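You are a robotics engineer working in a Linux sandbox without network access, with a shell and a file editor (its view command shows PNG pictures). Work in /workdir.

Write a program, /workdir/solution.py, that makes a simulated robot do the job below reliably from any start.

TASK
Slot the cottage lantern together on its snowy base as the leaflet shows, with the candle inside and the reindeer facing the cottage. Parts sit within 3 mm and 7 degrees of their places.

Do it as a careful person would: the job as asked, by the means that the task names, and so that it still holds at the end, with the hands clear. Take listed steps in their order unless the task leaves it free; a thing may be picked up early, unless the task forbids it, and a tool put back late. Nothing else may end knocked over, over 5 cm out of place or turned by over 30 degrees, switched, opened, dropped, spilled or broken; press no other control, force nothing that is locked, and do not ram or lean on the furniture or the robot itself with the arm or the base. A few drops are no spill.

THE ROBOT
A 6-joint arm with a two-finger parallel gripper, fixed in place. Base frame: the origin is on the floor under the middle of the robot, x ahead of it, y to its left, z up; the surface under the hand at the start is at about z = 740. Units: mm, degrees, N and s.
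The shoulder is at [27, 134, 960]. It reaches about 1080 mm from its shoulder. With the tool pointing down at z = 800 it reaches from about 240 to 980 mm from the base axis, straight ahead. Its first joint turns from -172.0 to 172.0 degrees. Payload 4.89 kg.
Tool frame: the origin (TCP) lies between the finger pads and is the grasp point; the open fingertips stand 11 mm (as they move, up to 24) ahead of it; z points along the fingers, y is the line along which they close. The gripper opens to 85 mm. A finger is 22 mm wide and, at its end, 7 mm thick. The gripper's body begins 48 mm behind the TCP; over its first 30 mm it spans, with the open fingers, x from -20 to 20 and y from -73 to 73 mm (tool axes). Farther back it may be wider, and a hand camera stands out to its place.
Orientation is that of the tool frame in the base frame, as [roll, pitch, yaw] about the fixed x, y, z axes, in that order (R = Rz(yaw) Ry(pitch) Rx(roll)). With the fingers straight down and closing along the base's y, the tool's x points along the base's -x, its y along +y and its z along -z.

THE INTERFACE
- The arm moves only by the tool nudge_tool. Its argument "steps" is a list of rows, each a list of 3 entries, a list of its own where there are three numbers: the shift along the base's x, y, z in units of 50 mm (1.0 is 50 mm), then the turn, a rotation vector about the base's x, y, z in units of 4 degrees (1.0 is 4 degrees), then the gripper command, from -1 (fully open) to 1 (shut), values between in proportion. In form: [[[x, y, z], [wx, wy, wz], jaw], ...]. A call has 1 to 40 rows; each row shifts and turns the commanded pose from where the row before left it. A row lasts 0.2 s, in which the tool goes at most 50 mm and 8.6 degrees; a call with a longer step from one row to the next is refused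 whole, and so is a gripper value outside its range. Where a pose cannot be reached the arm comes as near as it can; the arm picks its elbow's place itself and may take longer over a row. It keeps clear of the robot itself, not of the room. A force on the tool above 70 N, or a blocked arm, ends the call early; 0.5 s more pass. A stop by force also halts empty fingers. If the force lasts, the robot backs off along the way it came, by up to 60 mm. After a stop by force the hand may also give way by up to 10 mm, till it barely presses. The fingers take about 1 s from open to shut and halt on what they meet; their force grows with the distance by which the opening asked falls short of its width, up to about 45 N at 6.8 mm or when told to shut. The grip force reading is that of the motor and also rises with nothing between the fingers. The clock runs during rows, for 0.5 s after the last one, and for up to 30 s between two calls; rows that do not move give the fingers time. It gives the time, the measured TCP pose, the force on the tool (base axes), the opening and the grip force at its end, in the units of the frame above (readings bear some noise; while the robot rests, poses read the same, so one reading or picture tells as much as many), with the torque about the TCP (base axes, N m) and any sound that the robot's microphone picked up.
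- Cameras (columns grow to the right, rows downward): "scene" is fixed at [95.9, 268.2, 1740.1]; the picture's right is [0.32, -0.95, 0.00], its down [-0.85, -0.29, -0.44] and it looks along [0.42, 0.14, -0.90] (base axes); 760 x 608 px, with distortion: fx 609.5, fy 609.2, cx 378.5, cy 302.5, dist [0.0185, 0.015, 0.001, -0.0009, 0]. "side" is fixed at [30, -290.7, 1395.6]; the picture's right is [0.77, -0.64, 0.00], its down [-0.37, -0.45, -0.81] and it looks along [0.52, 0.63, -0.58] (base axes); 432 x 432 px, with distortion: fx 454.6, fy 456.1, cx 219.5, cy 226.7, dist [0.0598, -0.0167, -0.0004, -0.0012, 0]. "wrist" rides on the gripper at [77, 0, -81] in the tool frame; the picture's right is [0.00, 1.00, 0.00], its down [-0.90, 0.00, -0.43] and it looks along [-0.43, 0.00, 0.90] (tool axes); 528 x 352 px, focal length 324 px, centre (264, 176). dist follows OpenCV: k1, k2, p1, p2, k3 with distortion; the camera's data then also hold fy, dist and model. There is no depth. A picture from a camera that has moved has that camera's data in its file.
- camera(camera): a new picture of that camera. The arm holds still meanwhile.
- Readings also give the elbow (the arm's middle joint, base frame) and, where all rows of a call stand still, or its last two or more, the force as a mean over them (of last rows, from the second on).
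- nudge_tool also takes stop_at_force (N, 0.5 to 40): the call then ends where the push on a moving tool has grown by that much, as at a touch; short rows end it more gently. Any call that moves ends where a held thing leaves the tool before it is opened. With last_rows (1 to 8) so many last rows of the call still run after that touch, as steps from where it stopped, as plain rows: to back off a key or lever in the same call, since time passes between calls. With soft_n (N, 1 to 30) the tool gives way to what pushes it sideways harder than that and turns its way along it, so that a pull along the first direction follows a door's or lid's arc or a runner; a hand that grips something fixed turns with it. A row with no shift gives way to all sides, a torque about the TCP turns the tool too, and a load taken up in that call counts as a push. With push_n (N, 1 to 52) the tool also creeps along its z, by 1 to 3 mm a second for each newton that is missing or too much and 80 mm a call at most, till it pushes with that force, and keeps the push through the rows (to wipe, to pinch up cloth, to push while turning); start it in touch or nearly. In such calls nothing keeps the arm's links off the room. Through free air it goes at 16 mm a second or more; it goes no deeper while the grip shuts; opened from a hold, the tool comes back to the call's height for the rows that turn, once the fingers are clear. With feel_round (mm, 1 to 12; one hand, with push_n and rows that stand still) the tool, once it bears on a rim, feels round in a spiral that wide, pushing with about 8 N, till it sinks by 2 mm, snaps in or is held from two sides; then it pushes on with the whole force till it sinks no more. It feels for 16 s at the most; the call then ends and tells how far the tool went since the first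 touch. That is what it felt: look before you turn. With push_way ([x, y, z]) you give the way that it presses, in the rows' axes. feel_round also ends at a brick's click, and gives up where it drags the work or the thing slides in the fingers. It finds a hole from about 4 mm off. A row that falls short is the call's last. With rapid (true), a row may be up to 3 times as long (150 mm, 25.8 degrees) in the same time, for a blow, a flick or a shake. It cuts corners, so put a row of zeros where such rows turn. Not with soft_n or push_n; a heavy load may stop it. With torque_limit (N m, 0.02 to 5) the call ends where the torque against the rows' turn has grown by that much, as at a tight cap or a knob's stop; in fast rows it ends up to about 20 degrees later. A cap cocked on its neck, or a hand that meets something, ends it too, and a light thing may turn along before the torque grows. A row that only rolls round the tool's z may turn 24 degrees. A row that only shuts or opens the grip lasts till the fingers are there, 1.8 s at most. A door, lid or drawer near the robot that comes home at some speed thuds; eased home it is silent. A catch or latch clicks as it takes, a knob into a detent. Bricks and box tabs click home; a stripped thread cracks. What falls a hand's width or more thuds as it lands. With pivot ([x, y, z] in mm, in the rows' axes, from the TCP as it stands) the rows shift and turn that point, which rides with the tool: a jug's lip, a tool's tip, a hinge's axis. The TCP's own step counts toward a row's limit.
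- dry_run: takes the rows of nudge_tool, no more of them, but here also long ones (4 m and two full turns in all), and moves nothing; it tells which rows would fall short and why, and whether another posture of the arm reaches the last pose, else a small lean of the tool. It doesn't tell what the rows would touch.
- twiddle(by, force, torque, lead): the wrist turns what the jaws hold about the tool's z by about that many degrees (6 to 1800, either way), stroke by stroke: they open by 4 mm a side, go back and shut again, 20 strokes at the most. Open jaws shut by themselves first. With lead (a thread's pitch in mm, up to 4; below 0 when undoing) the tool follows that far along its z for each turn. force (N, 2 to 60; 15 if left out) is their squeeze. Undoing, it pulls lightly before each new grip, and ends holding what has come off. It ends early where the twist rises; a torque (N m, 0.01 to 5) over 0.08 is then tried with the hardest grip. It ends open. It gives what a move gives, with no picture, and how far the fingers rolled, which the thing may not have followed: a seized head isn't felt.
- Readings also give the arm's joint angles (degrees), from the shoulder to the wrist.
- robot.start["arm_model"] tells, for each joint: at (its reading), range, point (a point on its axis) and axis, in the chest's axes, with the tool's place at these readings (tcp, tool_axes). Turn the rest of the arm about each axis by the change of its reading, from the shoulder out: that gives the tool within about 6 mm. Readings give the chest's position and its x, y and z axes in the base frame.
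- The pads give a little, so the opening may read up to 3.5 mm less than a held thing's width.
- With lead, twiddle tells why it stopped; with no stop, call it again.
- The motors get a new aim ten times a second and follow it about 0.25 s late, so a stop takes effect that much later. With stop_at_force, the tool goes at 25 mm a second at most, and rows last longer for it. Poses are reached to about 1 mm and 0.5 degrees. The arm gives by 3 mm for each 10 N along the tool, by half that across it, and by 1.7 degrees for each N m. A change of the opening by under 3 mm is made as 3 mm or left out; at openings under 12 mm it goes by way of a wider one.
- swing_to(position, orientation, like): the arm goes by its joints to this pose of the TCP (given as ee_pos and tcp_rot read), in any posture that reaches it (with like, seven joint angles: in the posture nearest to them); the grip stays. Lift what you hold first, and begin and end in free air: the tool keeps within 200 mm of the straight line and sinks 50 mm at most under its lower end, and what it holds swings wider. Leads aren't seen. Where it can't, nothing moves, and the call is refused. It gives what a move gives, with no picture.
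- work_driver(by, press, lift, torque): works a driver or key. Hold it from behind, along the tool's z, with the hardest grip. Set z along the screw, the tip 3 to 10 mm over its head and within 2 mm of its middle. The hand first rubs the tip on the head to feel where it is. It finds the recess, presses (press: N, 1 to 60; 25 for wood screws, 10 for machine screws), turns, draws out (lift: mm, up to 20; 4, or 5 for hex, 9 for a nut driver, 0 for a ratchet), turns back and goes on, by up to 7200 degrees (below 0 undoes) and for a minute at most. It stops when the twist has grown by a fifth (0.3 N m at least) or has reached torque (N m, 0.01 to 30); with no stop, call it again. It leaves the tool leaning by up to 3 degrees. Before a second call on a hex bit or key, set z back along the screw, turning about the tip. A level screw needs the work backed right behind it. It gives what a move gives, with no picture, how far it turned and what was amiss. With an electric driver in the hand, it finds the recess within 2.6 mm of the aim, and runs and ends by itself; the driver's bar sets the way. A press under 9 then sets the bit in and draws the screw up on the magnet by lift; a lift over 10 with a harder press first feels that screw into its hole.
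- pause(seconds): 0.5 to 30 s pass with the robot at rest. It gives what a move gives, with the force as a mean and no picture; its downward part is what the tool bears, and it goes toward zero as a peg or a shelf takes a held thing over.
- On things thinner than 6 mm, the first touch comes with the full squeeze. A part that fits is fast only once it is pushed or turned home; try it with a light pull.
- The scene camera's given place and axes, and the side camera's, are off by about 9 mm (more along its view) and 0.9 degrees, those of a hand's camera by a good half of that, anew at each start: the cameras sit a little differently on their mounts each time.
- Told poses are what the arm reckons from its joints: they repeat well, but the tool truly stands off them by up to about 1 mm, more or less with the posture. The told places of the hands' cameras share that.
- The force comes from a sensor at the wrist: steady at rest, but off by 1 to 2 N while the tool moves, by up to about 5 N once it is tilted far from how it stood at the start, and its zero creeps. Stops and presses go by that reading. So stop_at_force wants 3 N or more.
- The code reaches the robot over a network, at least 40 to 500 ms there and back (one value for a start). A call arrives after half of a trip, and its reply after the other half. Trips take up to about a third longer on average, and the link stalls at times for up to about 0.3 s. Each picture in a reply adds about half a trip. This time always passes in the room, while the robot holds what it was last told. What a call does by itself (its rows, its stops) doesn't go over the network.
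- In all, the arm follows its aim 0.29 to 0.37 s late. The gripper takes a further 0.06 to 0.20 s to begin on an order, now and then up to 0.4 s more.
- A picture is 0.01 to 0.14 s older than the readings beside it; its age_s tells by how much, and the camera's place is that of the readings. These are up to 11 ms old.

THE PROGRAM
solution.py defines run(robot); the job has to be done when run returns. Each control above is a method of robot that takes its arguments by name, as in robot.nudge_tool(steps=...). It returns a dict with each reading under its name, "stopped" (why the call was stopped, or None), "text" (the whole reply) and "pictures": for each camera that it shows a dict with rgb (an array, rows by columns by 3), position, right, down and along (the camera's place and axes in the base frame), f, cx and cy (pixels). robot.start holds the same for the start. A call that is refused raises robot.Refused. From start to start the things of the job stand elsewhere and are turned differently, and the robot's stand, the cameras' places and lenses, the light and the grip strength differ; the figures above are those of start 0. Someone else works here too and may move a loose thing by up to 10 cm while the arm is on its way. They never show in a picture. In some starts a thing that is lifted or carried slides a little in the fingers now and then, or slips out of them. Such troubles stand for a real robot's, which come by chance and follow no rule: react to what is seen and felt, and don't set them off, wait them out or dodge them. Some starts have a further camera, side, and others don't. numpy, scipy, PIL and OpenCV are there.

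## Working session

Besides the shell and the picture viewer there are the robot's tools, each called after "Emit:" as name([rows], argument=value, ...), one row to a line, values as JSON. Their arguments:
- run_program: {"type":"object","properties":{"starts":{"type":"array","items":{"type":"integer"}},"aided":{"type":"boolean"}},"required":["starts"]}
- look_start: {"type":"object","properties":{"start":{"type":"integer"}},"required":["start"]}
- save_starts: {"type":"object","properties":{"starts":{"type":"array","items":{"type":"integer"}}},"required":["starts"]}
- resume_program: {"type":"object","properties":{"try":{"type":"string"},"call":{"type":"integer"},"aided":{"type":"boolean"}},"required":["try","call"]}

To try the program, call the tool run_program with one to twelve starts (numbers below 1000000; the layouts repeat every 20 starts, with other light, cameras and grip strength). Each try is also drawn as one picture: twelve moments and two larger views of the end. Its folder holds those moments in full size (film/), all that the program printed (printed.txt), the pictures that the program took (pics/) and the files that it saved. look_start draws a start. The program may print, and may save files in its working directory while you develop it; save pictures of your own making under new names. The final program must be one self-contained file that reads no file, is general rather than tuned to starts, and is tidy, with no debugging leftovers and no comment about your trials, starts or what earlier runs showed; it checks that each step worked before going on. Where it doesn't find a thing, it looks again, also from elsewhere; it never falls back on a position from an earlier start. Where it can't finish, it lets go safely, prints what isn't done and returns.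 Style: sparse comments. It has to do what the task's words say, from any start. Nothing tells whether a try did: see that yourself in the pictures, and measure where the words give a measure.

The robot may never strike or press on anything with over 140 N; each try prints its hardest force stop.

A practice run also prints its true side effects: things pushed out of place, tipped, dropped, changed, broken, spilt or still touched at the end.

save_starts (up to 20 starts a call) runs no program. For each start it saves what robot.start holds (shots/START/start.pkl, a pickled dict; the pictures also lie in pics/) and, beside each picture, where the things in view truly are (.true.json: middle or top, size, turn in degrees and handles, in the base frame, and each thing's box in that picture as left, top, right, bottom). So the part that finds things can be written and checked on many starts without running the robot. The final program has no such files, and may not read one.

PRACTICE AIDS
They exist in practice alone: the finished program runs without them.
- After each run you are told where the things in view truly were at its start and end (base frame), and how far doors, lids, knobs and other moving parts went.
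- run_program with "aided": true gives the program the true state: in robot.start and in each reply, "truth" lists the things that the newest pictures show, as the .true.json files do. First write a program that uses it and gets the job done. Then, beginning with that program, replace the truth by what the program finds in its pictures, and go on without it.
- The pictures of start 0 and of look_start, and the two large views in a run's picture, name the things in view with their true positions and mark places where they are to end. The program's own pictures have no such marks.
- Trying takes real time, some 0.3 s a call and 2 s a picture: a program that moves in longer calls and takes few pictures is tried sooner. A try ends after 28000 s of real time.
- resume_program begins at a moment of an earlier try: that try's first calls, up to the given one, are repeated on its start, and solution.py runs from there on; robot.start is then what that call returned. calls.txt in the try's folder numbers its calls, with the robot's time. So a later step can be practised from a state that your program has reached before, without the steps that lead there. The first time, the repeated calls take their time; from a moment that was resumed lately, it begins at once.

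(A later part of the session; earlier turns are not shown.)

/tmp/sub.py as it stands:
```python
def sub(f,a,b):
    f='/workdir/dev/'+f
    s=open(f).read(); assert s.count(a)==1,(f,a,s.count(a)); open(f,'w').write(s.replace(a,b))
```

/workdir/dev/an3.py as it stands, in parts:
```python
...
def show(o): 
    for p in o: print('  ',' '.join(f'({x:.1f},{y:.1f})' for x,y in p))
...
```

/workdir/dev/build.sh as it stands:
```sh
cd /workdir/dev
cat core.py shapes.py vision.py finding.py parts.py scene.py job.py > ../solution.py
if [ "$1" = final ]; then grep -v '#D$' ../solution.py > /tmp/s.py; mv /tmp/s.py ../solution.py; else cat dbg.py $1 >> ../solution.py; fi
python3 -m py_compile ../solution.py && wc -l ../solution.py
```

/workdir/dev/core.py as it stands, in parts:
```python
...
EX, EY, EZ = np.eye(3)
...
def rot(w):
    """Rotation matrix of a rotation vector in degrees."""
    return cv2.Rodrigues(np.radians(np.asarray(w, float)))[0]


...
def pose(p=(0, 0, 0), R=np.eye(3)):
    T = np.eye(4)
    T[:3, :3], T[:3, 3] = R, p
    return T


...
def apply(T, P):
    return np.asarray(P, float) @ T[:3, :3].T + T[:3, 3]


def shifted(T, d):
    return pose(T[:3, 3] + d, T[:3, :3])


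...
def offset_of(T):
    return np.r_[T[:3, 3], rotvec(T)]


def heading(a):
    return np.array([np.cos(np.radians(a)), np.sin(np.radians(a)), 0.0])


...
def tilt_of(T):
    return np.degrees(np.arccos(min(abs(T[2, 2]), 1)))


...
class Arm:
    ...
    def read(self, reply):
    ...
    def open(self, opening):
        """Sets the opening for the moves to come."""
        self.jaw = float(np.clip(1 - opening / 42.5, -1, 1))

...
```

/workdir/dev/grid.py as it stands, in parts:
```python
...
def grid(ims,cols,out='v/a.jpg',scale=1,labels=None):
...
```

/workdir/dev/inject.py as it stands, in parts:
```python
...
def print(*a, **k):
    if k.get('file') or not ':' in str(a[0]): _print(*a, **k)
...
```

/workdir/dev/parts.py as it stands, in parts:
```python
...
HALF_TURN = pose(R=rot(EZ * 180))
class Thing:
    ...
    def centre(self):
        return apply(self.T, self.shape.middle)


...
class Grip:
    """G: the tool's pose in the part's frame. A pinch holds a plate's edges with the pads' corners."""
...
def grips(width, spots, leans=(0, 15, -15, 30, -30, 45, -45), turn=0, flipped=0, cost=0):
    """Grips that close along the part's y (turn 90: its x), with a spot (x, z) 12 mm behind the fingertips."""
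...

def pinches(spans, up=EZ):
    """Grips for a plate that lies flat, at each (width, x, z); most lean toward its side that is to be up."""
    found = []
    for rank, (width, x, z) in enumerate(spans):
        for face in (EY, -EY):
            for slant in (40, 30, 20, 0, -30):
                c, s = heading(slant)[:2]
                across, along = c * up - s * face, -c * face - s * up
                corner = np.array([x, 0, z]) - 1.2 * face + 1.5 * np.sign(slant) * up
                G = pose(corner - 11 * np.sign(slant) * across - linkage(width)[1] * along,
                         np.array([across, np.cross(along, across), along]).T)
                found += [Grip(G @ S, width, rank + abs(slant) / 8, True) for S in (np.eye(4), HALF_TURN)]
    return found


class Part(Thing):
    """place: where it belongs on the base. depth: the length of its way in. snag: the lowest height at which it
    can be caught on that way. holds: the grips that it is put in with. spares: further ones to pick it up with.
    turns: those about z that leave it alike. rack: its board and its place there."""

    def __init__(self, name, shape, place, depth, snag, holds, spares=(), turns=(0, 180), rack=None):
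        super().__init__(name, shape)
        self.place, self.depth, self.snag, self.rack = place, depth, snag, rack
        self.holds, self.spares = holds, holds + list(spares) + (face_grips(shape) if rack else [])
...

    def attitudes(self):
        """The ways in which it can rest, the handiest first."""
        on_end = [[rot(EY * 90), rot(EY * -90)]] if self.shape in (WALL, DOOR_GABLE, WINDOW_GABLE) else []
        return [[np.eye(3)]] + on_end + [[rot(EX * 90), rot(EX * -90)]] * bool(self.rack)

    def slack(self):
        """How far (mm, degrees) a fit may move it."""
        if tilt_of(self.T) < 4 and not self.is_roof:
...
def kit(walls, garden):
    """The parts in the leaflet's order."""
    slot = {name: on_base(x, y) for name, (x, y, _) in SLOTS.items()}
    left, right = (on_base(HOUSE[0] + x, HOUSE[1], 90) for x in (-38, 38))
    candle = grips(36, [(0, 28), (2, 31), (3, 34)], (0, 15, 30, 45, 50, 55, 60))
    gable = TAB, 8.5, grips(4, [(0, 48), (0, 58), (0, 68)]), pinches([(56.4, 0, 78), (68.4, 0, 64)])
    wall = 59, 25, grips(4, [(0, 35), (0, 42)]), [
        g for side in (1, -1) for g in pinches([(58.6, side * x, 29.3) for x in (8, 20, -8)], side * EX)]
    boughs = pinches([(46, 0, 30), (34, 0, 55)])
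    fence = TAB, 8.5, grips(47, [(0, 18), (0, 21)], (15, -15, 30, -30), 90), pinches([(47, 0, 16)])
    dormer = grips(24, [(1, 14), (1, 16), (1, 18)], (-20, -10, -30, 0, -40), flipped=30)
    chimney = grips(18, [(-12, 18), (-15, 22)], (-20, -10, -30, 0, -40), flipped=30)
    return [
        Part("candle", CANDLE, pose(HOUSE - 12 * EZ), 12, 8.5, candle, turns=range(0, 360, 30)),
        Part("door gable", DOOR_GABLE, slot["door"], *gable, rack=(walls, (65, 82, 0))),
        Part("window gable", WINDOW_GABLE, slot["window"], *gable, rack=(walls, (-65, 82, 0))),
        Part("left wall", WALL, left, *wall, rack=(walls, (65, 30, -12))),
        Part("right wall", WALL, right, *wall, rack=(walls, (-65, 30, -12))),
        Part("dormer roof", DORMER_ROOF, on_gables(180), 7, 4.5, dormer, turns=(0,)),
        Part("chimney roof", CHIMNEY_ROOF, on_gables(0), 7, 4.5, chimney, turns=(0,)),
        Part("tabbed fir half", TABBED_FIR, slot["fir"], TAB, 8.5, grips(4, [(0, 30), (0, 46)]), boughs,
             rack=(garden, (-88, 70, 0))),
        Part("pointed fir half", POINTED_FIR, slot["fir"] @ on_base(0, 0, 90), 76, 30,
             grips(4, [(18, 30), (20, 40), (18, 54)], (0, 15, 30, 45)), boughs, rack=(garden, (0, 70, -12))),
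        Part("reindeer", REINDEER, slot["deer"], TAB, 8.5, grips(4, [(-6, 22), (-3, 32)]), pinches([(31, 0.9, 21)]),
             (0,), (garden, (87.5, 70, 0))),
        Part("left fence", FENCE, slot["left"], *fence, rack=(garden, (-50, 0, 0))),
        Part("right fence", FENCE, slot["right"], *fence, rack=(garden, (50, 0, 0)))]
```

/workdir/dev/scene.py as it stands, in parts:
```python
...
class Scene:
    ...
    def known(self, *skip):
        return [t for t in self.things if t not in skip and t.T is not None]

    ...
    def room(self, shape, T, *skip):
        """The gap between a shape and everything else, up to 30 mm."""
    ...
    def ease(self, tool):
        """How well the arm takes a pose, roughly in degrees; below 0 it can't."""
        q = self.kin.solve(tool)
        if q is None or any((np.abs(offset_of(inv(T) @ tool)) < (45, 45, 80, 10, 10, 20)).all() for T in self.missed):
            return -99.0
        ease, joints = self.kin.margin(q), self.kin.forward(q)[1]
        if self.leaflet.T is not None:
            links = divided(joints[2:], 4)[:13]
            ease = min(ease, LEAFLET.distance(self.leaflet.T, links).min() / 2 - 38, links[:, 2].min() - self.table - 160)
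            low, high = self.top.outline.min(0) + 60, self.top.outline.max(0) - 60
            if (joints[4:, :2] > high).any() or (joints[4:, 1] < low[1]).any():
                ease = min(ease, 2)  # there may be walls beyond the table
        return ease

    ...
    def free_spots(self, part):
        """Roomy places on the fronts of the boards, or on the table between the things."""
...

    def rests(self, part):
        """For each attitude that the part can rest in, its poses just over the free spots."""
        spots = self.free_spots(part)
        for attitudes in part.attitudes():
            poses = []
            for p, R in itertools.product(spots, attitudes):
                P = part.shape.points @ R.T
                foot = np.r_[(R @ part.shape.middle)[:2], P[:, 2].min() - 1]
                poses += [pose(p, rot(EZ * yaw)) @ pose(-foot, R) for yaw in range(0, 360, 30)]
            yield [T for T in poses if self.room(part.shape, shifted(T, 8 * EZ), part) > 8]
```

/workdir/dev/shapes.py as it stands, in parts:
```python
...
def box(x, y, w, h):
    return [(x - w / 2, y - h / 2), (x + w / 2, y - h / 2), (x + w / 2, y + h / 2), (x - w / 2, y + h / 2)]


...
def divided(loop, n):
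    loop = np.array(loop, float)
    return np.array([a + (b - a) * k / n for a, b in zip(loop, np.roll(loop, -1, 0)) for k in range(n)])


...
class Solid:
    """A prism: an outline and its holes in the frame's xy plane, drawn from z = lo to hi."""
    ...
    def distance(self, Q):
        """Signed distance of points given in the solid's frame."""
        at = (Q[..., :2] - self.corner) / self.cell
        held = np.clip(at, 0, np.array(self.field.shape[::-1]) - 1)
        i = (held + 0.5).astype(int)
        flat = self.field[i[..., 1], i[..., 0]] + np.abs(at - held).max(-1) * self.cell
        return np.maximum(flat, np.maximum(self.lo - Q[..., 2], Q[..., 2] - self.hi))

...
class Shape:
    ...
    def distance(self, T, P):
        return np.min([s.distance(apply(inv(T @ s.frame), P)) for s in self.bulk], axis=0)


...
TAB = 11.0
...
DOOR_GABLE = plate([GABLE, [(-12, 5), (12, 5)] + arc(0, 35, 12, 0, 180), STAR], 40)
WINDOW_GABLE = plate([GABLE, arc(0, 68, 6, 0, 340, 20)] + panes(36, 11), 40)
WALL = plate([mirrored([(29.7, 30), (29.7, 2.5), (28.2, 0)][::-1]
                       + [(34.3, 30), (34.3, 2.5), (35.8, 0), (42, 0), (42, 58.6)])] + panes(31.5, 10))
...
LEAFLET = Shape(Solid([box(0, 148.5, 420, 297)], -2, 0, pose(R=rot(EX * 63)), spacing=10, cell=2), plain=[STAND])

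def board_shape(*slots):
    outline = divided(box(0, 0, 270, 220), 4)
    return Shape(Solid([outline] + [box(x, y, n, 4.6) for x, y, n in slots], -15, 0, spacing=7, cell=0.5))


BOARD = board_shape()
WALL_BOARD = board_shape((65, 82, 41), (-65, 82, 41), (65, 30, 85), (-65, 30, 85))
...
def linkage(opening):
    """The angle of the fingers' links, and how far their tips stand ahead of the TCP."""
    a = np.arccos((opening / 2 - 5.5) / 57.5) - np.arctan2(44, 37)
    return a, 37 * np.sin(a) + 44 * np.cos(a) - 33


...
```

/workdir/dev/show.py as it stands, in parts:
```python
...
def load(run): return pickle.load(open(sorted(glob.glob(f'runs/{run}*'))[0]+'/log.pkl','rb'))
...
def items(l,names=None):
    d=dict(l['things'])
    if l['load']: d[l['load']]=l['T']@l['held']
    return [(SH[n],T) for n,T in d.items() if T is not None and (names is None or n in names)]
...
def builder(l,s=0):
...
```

View /workdir/start0/pics/000_side.png

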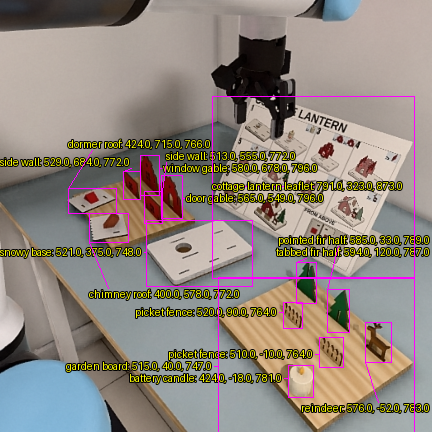

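```bash
cd /workdir; cp -r dev old/dev_015; cat > /tmp/e.py <<'E'
exec(open('/tmp/sub.py').read())
sub('scene.py','''            links = divided(joints[2:], 4)[:13]
            ease = min(ease, LEAFLET.distance(self.leaflet.T, links).min() / 2 - 38, links[:, 2].min() - self.table - 160)
''','''            links = divided(joints[2:], 5)[:11]
            gaps = [t.shape.distance(t.T, links).min() - 15 * (t is self.leaflet) for t in self.known()]
            ease = min(ease, min(gaps + [links[:, 2].min() - self.table]) / 2 - 31)
''')
sub('shapes.py','''def board_shape(*slots):
    outline = divided(box(0, 0, 270, 220), 4)
    return Shape(Solid([outline] + [box(x, y, n, 4.6) for x, y, n in slots], -15, 0, spacing=7, cell=0.5))
''','''def board_shape(*slots):
    outline = divided(box(0, 0, 270, 220), 4)
    shape = Shape(Solid([outline] + [box(x, y, n, 4.6) for x, y, n in slots], -15, 0, spacing=5, cell=0.5))
    shape.slots = slots
    return shape
''')
sub('parts.py','''def pinches(spans, up=EZ):
    """Grips for a plate that lies flat, at each (width, x, z); most lean toward its side that is to be up."""
    found = []
    for rank, (width, x, z) in enumerate(spans):
        for face in (EY, -EY):
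            for slant in (40, 30, 20, 0, -30):
                c, s = heading(slant)[:2]
                across, along = c * up - s * face, -c * face - s * up
                corner = np.array([x, 0, z]) - 1.2 * face + 1.5 * np.sign(slant) * up
                G = pose(corner - 11 * np.sign(slant) * across - linkage(width)[1] * along,
                         np.array([across, np.cross(along, across), along]).T)
                found += [Grip(G @ S, width, rank + abs(slant) / 8, True) for S in (np.eye(4), HALF_TURN)]
    return found
''','''def pinches(spans, up=EZ, frame=np.eye(4)):
    """Grips across a lying plate, at each (width, x, z); most lean toward its side that is to be up."""
    found = []
    for rank, (width, x, z) in enumerate(spans):
        for face, slant, depth in itertools.product((EY, -EY), (40, 30, 0, -25), (1.2, 5)):
            c, s = heading(slant)[:2]
            across, along = c * up - s * face, -c * face - s * up
            corner = np.array([x, 0, z]) - depth * face + 1.5 * np.sign(slant) * up
            G = frame @ pose(corner - 11 * np.sign(slant) * across - linkage(width)[1] * along,
                             np.array([across, np.cross(along, across), along]).T)
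            found += [Grip(G @ S, width, 2 * rank + abs(slant) / 8 + 5 - depth, True) for S in (np.eye(4), HALF_TURN)]
    return found
''')
sub('parts.py','''    def attitudes(self):
        """The ways in which it can rest, the handiest first."""
        on_end = [[rot(EY * 90), rot(EY * -90)]] if self.shape in (WALL, DOOR_GABLE, WINDOW_GABLE) else []
        return [[np.eye(3)]] + on_end + [[rot(EX * 90), rot(EX * -90)]] * bool(self.rack)
''','''    def attitudes(self):
        """The ways in which it can wait, the handiest first, and whether it needs a slot for that."""
        upright, on_end, on_side = [np.eye(3)], [rot(EY * 90), rot(EY * -90)], [rot(EX * 90), rot(EX * -90)]
        if self.rack:
            return [(upright, True), (on_end, True), (on_side, False), (upright + on_end, False)]
        return [(upright, False), (on_side, self.is_roof), ([rot(EX * 180)] * self.is_roof, False)]
''')
sub('parts.py','''    gable = TAB, 8.5, grips(4, [(0, 48), (0, 58), (0, 68)]), pinches([(56.4, 0, 78), (68.4, 0, 64)])
    wall = 59, 25, grips(4, [(0, 35), (0, 42)]), [
        g for side in (1, -1) for g in pinches([(58.6, side * x, 29.3) for x in (8, 20, -8)], side * EX)]
    boughs = pinches([(46, 0, 30), (34, 0, 55)])
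    fence = TAB, 8.5, grips(47, [(0, 18), (0, 21)], (15, -15, 30, -30), 90), pinches([(47, 0, 16)])
''','''    gable = TAB, 8.5, grips(4, [(0, 48), (0, 58), (0, 68)]), pinches([(56.4, 0, 78), (68.4, 0, 64), (40, 0, -7)])
    wall = 59, 25, grips(4, [(0, 35), (0, 42)]), both_ways([(58.6, x, 29.3) for x in (8, 20, -8, -20)])
    boughs = pinches([(46, 0, 30), (34, 0, 55), (56, 0, 3)])
    deer = pinches([(31, 0.9, 21), (40, 0, 2)]) + both_ways([(46.2, 0, 12.1)])
    fence = (TAB, 8.5, grips(47, [(0, 18), (0, 21)], (15, -15, 30, -30), 90),
             pinches([(47, 0, 20), (47, 0, 8)]) + both_ways([(40.3, 0, 9.2)]))
    sheet = [g for a in (90, -90) for g in pinches([(80, 0, 6), (80, 0, 30)], EZ, pose(-2 * EZ, rot(EX * a)))]
''')
sub('parts.py','''class Part(Thing):''','''def both_ways(spans):
    """Pinches from a plate's top to its foot, leaning to either end."""
    return [g for side in (1, -1) for g in pinches([(width, side * x, z) for width, x, z in spans], side * EX)]


class Part(Thing):''')
sub('parts.py','7, 4.5, dormer, turns','7, 4.5, dormer, sheet, turns')
sub('parts.py','7, 4.5, chimney, turns','7, 4.5, chimney, sheet, turns')
sub('parts.py','''pinches([(31, 0.9, 21)]),
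             (0,), (garden''','''deer,
             (0,), (garden''')
s=open('/workdir/dev/scene.py').read()
s=s[:s.index('    def rests(self, part):')]+'''    def rests(self, part):
        """For each way in which the part can wait: its poses in the free slots, or just over the free spots."""
        spots = self.free_spots(part)
        for attitudes, slotted in part.attitudes():
            poses = []
            for R in attitudes:
                P = part.shape.points @ R.T
                foot = P[P[:, 2] < P[:, 2].min() + TAB - 0.5] if slotted else P
                low, high = foot.min(0), foot.max(0)
                if slotted:
                    sites = [board.T @ pose((x, y, -TAB)) @ S for board in self.boards for x, y, n in board.shape.slots
                             for S in (np.eye(4), HALF_TURN) if n > (high - low)[0] + 0.3]
                else:
                    sites = [pose(p + EZ, rot(EZ * yaw)) for p in spots for yaw in range(0, 360, 30)]
                poses += [T @ pose(-np.r_[(low + high)[:2] / 2, low[2]], R) for T in sites]
            lift, gap = (TAB + 6, 5) if slotted else (8, 8)
            yield [T for T in poses if self.room(part.shape, shifted(T, lift * EZ), part) > gap], slotted
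'''
open('/workdir/dev/scene.py','w').write(s)
E
python3 /tmp/e.py; bash dev/build.sh; cat dev/env.py
cat > dev/cover.py <<'E'
exec(open('/workdir/dev/show.py').read())
def settle(j,p,T,rng):
    sc=j.scene; P0=p.shape.points[::2]-p.shape.middle; near=[t for t in sc.known(p,sc.leaflet) if np.linalg.norm(t.centre-apply(T,p.shape.middle))<t.shape.radius+90]
    def rest(R,c):
        P=P0@R.T+[c[0],c[1],0]; z=sc.table+135-P[:,2].min()
        for _ in range(60):
            Q=P+z*EZ; d=min([Q[:,2].min()-sc.table]+[t.shape.distance(t.T,Q).min() for t in near])
            if d<0.15: break
            z-=d
        return z
    R,c=T[:3,:3],apply(T,p.shape.middle); z=rest(R,c)
    for s in np.linspace(14,0.5,110):
        S=rot(np.r_[rng.normal(0,s,2),0])@R; w=rest(S,c)
        if w<z: R,z=S,w
    return pose([c[0],c[1],z],R)@pose(-p.shape.middle)
def planned(j,p):
    sc=j.scene
    plan=sc.plan(p,p.spares if p.depth==TAB else p.holds,[sc.base.T@p.place@S for S in p.turns])
    if plan: return 'final',plan
    for a,(poses,slotted) in enumerate(sc.rests(p)):
        plan=poses and sc.plan(p,p.spares,poses)
        if plan: return 'slot%d'%a if slotted else 'rest%d'%a,plan
    return 'none',None
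if sys.argv[0].endswith('cover.py'):
  import collections; tally=collections.Counter()
  for run in sys.argv[1:]:
    L=load(run); s=int(run.split('start')[1]); rng=np.random.default_rng(s)
    for n in ('door gable','window gable','left wall','right wall','tabbed fir half','pointed fir half','reindeer','left fence','right fence'):
        l=next(l for l in L if l['load']==n); j=builder(l,s%20); p=j.P[n]
        a=apply(next(x for x in L[::-1] if x['things'][n] is not None and x['clock']<l['clock'] and x['load']!=n)['things'][n],p.shape.middle); b=(j.scene.base.T@p.place)[:3,3]
        out=[]
        for k in range(4):
            c=a+rng.uniform(0,0.9)*(b-a)+rng.normal(0,25,3)
            p.T=settle(j,p,pose(c,rot(EZ*rng.uniform(0,360))@rot(EX*rng.choice([-90,90])))@pose(-p.shape.middle),rng); t0=time.time()
            kind,plan=planned(j,p); tally[n.split()[-1],kind]+=1
            out.append('%s t%d z%d%s %.0fs'%(kind,tilt_of(p.T),p.centre[2]-j.scene.table,' w%d %d/%d'%(plan[1].width,tilt_of(plan[0]@plan[1].G),tilt_of(plan[2]@plan[1].G)) if plan else '',time.time()-t0))
        print(s,n,' | '.join(out),flush=True)
  print(sorted(tally.items()))
E
export OMP_NUM_THREADS=1; (timeout 550 python3 dev/cover.py 012_start2 012_start3 > /tmp/c1.txt 2>&1 &) ; timeout 550 python3 dev/cover.py 012_start4 012_start6; sleep 5; cat /tmp/c1.txt
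```

```text
1604 ../solution.py
import os,sys,glob,time,json
sys.path.insert(0,'/workdir/dev')
from grid import grid
for _f in ['core','shapes','vision','finding','parts','scene','job','dbg']:
    if os.path.exists(f'/workdir/dev/{_f}.py'): exec(compile(open(f'/workdir/dev/{_f}.py').read(),_f+'.py','exec'))
def draw(view,items,others=(),scale=2,crop=None,colors=None,gamma=0.7):
    im=cv2.resize((255*(view.rgb/255)**gamma).astype(np.uint8),None,fx=scale,fy=scale,interpolation=cv2.INTER_CUBIC); allp=[]
    for k,(sh,T) in enumerate(items):
        P,n=view.edges(sh,T,list(others)+[it for it in items if it[1] is not T])
        if not len(P): continue
        uv=view.project(apply(T,P)); q,ok=view.nearest_edge(uv,n,1.5); good=ok&(np.linalg.norm(q-uv,axis=1)<0.9); allp.append(uv)
        for p,g in zip((uv+.5)*scale-.5,good): cv2.circle(im,(int(round(p[0])),int(round(p[1]))),1 if scale>2 else 0 if scale<2 else 1,(0,255,0) if g else (0,80,255),-1)
    if crop and allp:
        c=((np.vstack(allp).min(0)+np.vstack(allp).max(0))/2*scale).astype(int); w,h=crop
        x=int(np.clip(c[0]-w//2,0,im.shape[1]-w)); y=int(np.clip(c[1]-h//2,0,im.shape[0]-h)); im=im[y:y+h,x:x+w]
    return np.ascontiguousarray(im[::-1,::-1])
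Traceback (most recent call last):
  File "/workdir/dev/cover.py", line 29, in <module>
    l=next(l for l in L if l['load']==n); j=builder(l,s%20); p=j.P[n]
                                            ~~~~~~~^^^^^^^^
  File "<string>", line 18, in builder
KeyError: 'placed'Traceback (most recent call last):
  File "/workdir/dev/cover.py", line 29, in <module>
    l=next(l for l in L if l['load']==n); j=builder(l,s%20); p=j.P[n]
                                            ~~~~~~~^^^^^^^^
  File "<string>", line 18, in builder
KeyError: 'placed'
```

```bash
cd /workdir; python3 - <<'E'
exec(open('/workdir/dev/show.py').read())
L=load('012_start2'); print(L[30].keys(), list(L[30]['things']), set(l['load'] for l in L))
print({k:None if T is None else offset_of(T)[[0,1,2,5]] for k,T in L[30]['things'].items()})
E
```

```text
dict_keys(['tag', 'pic', 'T', 'lens', 'armT', 'width', 'truth', 'mount', 'table', 'things', 'held', 'load', 'G', 'clock']) ['base', 'leaflet', 'wall board', 'garden board', 'candle', 'door gable', 'window gable', 'left wall', 'right wall', 'dormer roof', 'chimney roof', 'tabbed fir half', 'pointed fir half', 'reindeer', 'left fence', 'right fence'] {None, 'door gable', 'right wall', 'candle', 'left wall', 'dormer roof', 'window gable'}
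{'base': array([569.5, 294.8, 755.7,  -9.4]), 'leaflet': array([768.7, 308.3, 739.9, -83. ]), 'wall board': array([541. , 634. , 754.9, -79. ]), 'garden board': array([554. ,  13. , 754.9, -94. ]), 'candle': array([540.9, 317.8, 743.7,  80.6]), 'door gable': array([535.6, 286.2, 755.7,  -9.4]), 'window gable': array([546.1, 349.3, 755.7,  -9.4]), 'left wall': array([582. , 575.6, 743.5, -79.8]), 'right wall': array([558. , 703.5, 742.9, -79. ]), 'dormer roof': array([442. , 703. , 758.4, -97. ]), 'chimney roof': array([413. , 547. , 752.4,  -4. ]), 'tabbed fir half': array([630. ,  95.9, 754.9, -94. ]), 'pointed fir half': array([623.8,   8.1, 742.9, -94. ]), 'reindeer': array([617.7, -79.2, 754.9, -94. ]), 'left fence': array([557.5,  62.9, 754.9, -94. ]), 'right fence': array([550.5, -36.9, 754.9, -94. ])}
```

```bash
cd /workdir; python3 - <<'E'
exec(open('/tmp/sub.py').read())
sub('cover.py','''        l=next(l for l in L if l['load']==n); j=builder(l,s%20); p=j.P[n]
        a=apply(next(x for x in L[::-1] if x['things'][n] is not None and x['clock']<l['clock'] and x['load']!=n)['things'][n],p.shape.middle); b=(j.scene.base.T@p.place)[:3,3]
''','''        l=next(l for l in L if l['load']=='candle'); l['placed']=[]; j=builder(l,s%20); p=j.P[n]
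        for q in j.scene.parts[:j.scene.parts.index(p)]: q.placed,q.T=True,j.scene.base.T@q.place
        a=p.centre; b=(j.scene.base.T@p.place)[:3,3]
''')
E
export OMP_NUM_THREADS=1; (timeout 560 python3 dev/cover.py 012_start2 012_start3 > /tmp/c1.txt 2>&1 &) ; timeout 560 python3 dev/cover.py 012_start4 012_start6; sleep 5; cat /tmp/c1.txt
```

```text
4 door gable final t77 z25 w68 31/50 1s | final t88 z37 w68 50/60 1s | final t84 z8 w68 35/60 0s | rest2 t75 z31 w40 46/29 5s
4 window gable rest2 t88 z10 w68 26/25 3s | none t78 z43 5s | final t62 z47 w56 17/50 0s | final t85 z12 w56 27/60 0s
4 left wall slot1 t78 z11 w58 45/50 3s | slot1 t89 z30 w58 18/50 1s | none t66 z12 5s | rest2 t89 z10 w58 12/0 16s
4 right wall slot1 t77 z11 w58 36/60 3s | slot1 t90 z17 w58 29/60 2s | none t90 z14 3s | none t90 z14 3s
4 tabbed fir half rest2 t79 z11 w46 15/0 6s | none t90 z14 1s | slot0 t80 z11 w46 51/50 2s | rest2 t77 z12 w46 15/0 16s
4 pointed fir half slot1 t69 z30 w4 60/60 1s | none t90 z14 1s | none t90 z14 1s | rest2 t90 z17 w46 0/0 7s
4 reindeer final t89 z17 w31 40/50 0s | rest2 t90 z17 w46 25/25 4s | none t90 z14 1s | slot1 t88 z29 w46 1/50 1s
4 left fence rest2 t90 z18 w40 25/25 10s | none t90 z14 2s | slot0 t22 z34 w47 27/50 4s | none t90 z14 2s
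4 right fence final t90 z17 w47 40/50 1s | final t90 z17 w47 40/50 1s | final t90 z17 w47 40/50 1s | none t90 z14 2s
6 door gable final t89 z8 w56 32/60 0s | final t55 z43 w56 64/60 0s | final t90 z2 w56 29/60 0s | rest2 t83 z17 w56 23/25 2s
6 window gable rest2 t89 z8 w40 26/25 2s | final t85 z9 w56 35/60 1s | none t90 z14 1s | final t86 z38 w56 56/60 1s
6 left wall slot1 t89 z18 w58 40/50 0s | none t30 z61 6s | none t90 z14 2s | slot1 t90 z17 w58 29/60 2s
6 right wall none t90 z14 2s | slot1 t90 z18 w58 39/50 1s | slot1 t89 z18 w58 27/60 1s | none t90 z14 3s
6 tabbed fir half final t60 z28 w4 60/59 0s | none t89 z17 2s | none t81 z18 3s | slot0 t75 z16 w46 27/50 2s
6 pointed fir half none t90 z14 1s | slot1 t77 z15 w4 48/45 1s | none t89 z14 2s | final t68 z32 w4 72/45 0s
6 reindeer none t90 z14 1s | slot0 t72 z29 w31 26/50 1s | rest2 t68 z32 w40 11/29 3s | rest2 t29 z70 w46 60/25 7s
6 left fence none t90 z14 3s | final t90 z17 w47 40/50 1s | rest2 t90 z17 w47 0/0 12s | none t56 z17 6s
6 right fence final t90 z17 w47 40/50 0s | none t89 z39 4s | final t79 z13 w47 32/50 0s | rest2 t77 z89 w40 38/29 9s
[(('fence', 'final'), 6), (('fence', 'none'), 6), (('fence', 'rest2'), 3), (('fence', 'slot0'), 1), (('gable', 'final'), 10), (('gable', 'none'), 2), (('gable', 'rest2'), 4), (('half', 'final'), 2), (('half', 'none'), 7), (('half', 'rest2'), 3), (('half', 'slot0'), 2), (('half', 'slot1'), 2), (('reindeer', 'final'), 1), (('reindeer', 'none'), 2), (('reindeer', 'rest2'), 3), (('reindeer', 'slot0'), 1), (('reindeer', 'slot1'), 1), (('wall', 'none'), 7), (('wall', 'rest2'), 1), (('wall', 'slot1'), 8)]
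2 door gable final t51 z31 w56 1/50 0s | final t89 z47 w56 50/60 0s | final t82 z12 w56 33/50 0s | final t86 z12 w56 27/60 0s
2 window gable rest2 t85 z13 w68 31/25 6s | final t50 z54 w4 47/14 0s | final t85 z18 w56 39/60 1s | none t90 z-1 2s
2 left wall slot1 t81 z7 w58 25/60 2s | slot1 t88 z10 w58 50/50 1s | slot1 t71 z57 w58 35/50 2s | slot1 t83 z13 w58 28/50 1s
2 right wall slot1 t86 z7 w58 48/50 2s | none t90 z14 2s | none t90 z14 2s | slot1 t51 z85 w4 29/14 1s
2 tabbed fir half none t90 z14 2s | none t85 z5 2s | slot0 t78 z26 w34 42/60 2s | none t76 z37 2s
2 pointed fir half none t76 z46 2s | slot0 t80 z9 w46 30/50 2s | slot0 t90 z17 w46 40/50 1s | none t90 z14 1s
2 reindeer none t90 z14 1s | final t79 z11 w31 30/50 0s | slot0 t90 z17 w31 40/50 1s | final t90 z17 w31 40/50 0s
2 left fence rest2 t90 z2 w40 0/0 5s | final t90 z15 w47 40/50 1s | final t90 z17 w47 40/50 0s | rest2 t74 z6 w47 18/29 5s
2 right fence rest2 t90 z18 w47 0/0 5s | slot0 t90 z17 w47 40/50 2s | none t90 z14 1s | none t90 z14 1s
3 door gable rest2 t68 z48 w40 34/25 4s | rest2 t72 z33 w68 12/25 7s | final t73 z22 w68 48/60 0s | none t76 z37 2s
3 window gable rest2 t90 z17 w56 25/25 8s | rest2 t90 z14 w40 29/29 3s | rest2 t86 z41 w56 35/25 12s | final t88 z17 w56 45/50 0s
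3 left wall none t90 z14 3s | none t90 z14 4s | slot1 t89 z14 w58 40/50 2s | slot1 t90 z17 w58 40/50 2s
3 right wall rest2 t52 z78 w58 57/40 6s | none t84 z14 4s | none t90 z14 2s | slot1 t82 z11 w58 48/50 2s
3 tabbed fir half slot0 t76 z9 w46 26/50 2s | slot0 t73 z12 w34 23/50 1s | rest2 t83 z8 w46 21/25 10s | slot0 t76 z11 w46 54/50 2s
3 pointed fir half slot0 t90 z17 w46 40/50 1s | none t90 z14 1s | none t78 z14 3s | slot0 t90 z17 w34 40/50 1s
3 reindeer slot1 t88 z22 w46 20/50 1s | none t90 z14 1s | final t90 z17 w31 40/50 0s | none t78 z10 2s
3 left fence final t70 z21 w47 59/50 0s | final t55 z34 w47 31/50 2s | none t90 z14 2s | none t90 z14 2s
3 right fence final t90 z17 w47 40/50 0s | final t90 z17 w47 40/50 1s | final t90 z17 w47 40/50 0s | final t90 z17 w47 40/50 0s
[(('fence', 'final'), 8), (('fence', 'none'), 4), (('fence', 'rest2'), 3), (('fence', 'slot0'), 1), (('gable', 'final'), 8), (('gable', 'none'), 2), (('gable', 'rest2'), 6), (('half', 'none'), 7), (('half', 'rest2'), 1), (('half', 'slot0'), 8), (('reindeer', 'final'), 3), (('reindeer', 'none'), 3), (('reindeer', 'slot0'), 1), (('reindeer', 'slot1'), 1), (('wall', 'none'), 6), (('wall', 'rest2'), 1), (('wall', 'slot1'), 9)]
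```

```bash
cd /workdir; sed -i 's/P0=p.shape.points\[::2\]-p.shape.middle/P0=p.shape.points[::3]-p.shape.middle/; s/kind,plan=planned(j,p); tally/kind,plan=planned(j,p); CASES.append((run,n,p.T,kind)); tally/; s/import collections;/import collections; CASES=[];/' dev/cover.py; echo "  pickle.dump(CASES,open('/tmp/cases_%s.pkl'%sys.argv[1],'wb'))" >> dev/cover.py
export OMP_NUM_THREADS=1; (timeout 570 python3 dev/cover.py 012_start2 012_start3 > /tmp/c1.txt 2>&1 &) ; timeout 570 python3 dev/cover.py 012_start4 012_start6 | tail -1; sleep 8; tail -1 /tmp/c1.txt
cat > /tmp/draw_cases.py <<'E'
__file__='x'; import sys; sys.argv=['x']+sys.argv[1:]
exec(open('/workdir/dev/cover.py').read())
ims=[];labs=[]
for f in sorted(glob.glob('/tmp/cases_*.pkl')):
  for run,n,T,kind in pickle.load(open(f,'rb')):
    if kind!='none': continue
    L=load(run); l=next(l for l in L if l['load']=='candle'); l['placed']=[]; j=builder(l,int(run.split('start')[1])%20); p=j.P[n]
    for q in j.scene.parts[:j.scene.parts.index(p)]: q.placed,q.T=True,j.scene.base.T@q.place
    p.T=T; im=np.full((300,300,3),255,np.uint8)
    for t in j.scene.known():
        P=apply(t.T,t.shape.points); uv=((P-p.centre)[:,:2]*1.3+150).astype(int); ok=((uv>=0)&(uv<300)).all(1)
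        for (u,v),z in zip(uv[ok],P[ok,2]-740): cv2.circle(im,(int(u),int(v)),1 if t is p else 0,(255,int(min(z*4,200)),0) if t is p else (0,0,0) if z>20 else (0,0,255),-1)
    ims.append(im); labs.append('%s t%d z%d'%(n[:10],tilt_of(T),p.centre[2]-740))
grid(ims[:25],5,labels=labs[:25])
E
python3 /tmp/draw_cases.py
```

```text
[(('fence', 'final'), 8), (('fence', 'none'), 1), (('fence', 'rest2'), 4), (('fence', 'slot0'), 3), (('gable', 'final'), 13), (('gable', 'none'), 2), (('gable', 'rest2'), 1), (('half', 'final'), 1), (('half', 'none'), 4), (('half', 'rest2'), 4), (('half', 'slot0'), 6), (('half', 'slot1'), 1), (('reindeer', 'final'), 1), (('reindeer', 'none'), 1), (('reindeer', 'rest2'), 3), (('reindeer', 'slot0'), 1), (('reindeer', 'slot1'), 2), (('wall', 'none'), 3), (('wall', 'rest2'), 1), (('wall', 'slot1'), 12)]
[(('fence', 'final'), 13), (('fence', 'rest2'), 2), (('fence', 'slot0'), 1), (('gable', 'final'), 9), (('gable', 'none'), 1), (('gable', 'rest2'), 6), (('half', 'none'), 3), (('half', 'rest2'), 3), (('half', 'slot0'), 10), (('reindeer', 'final'), 1), (('reindeer', 'none'), 1), (('reindeer', 'rest2'), 2), (('reindeer', 'slot0'), 4), (('wall', 'none'), 2), (('wall', 'slot1'), 14)]
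```

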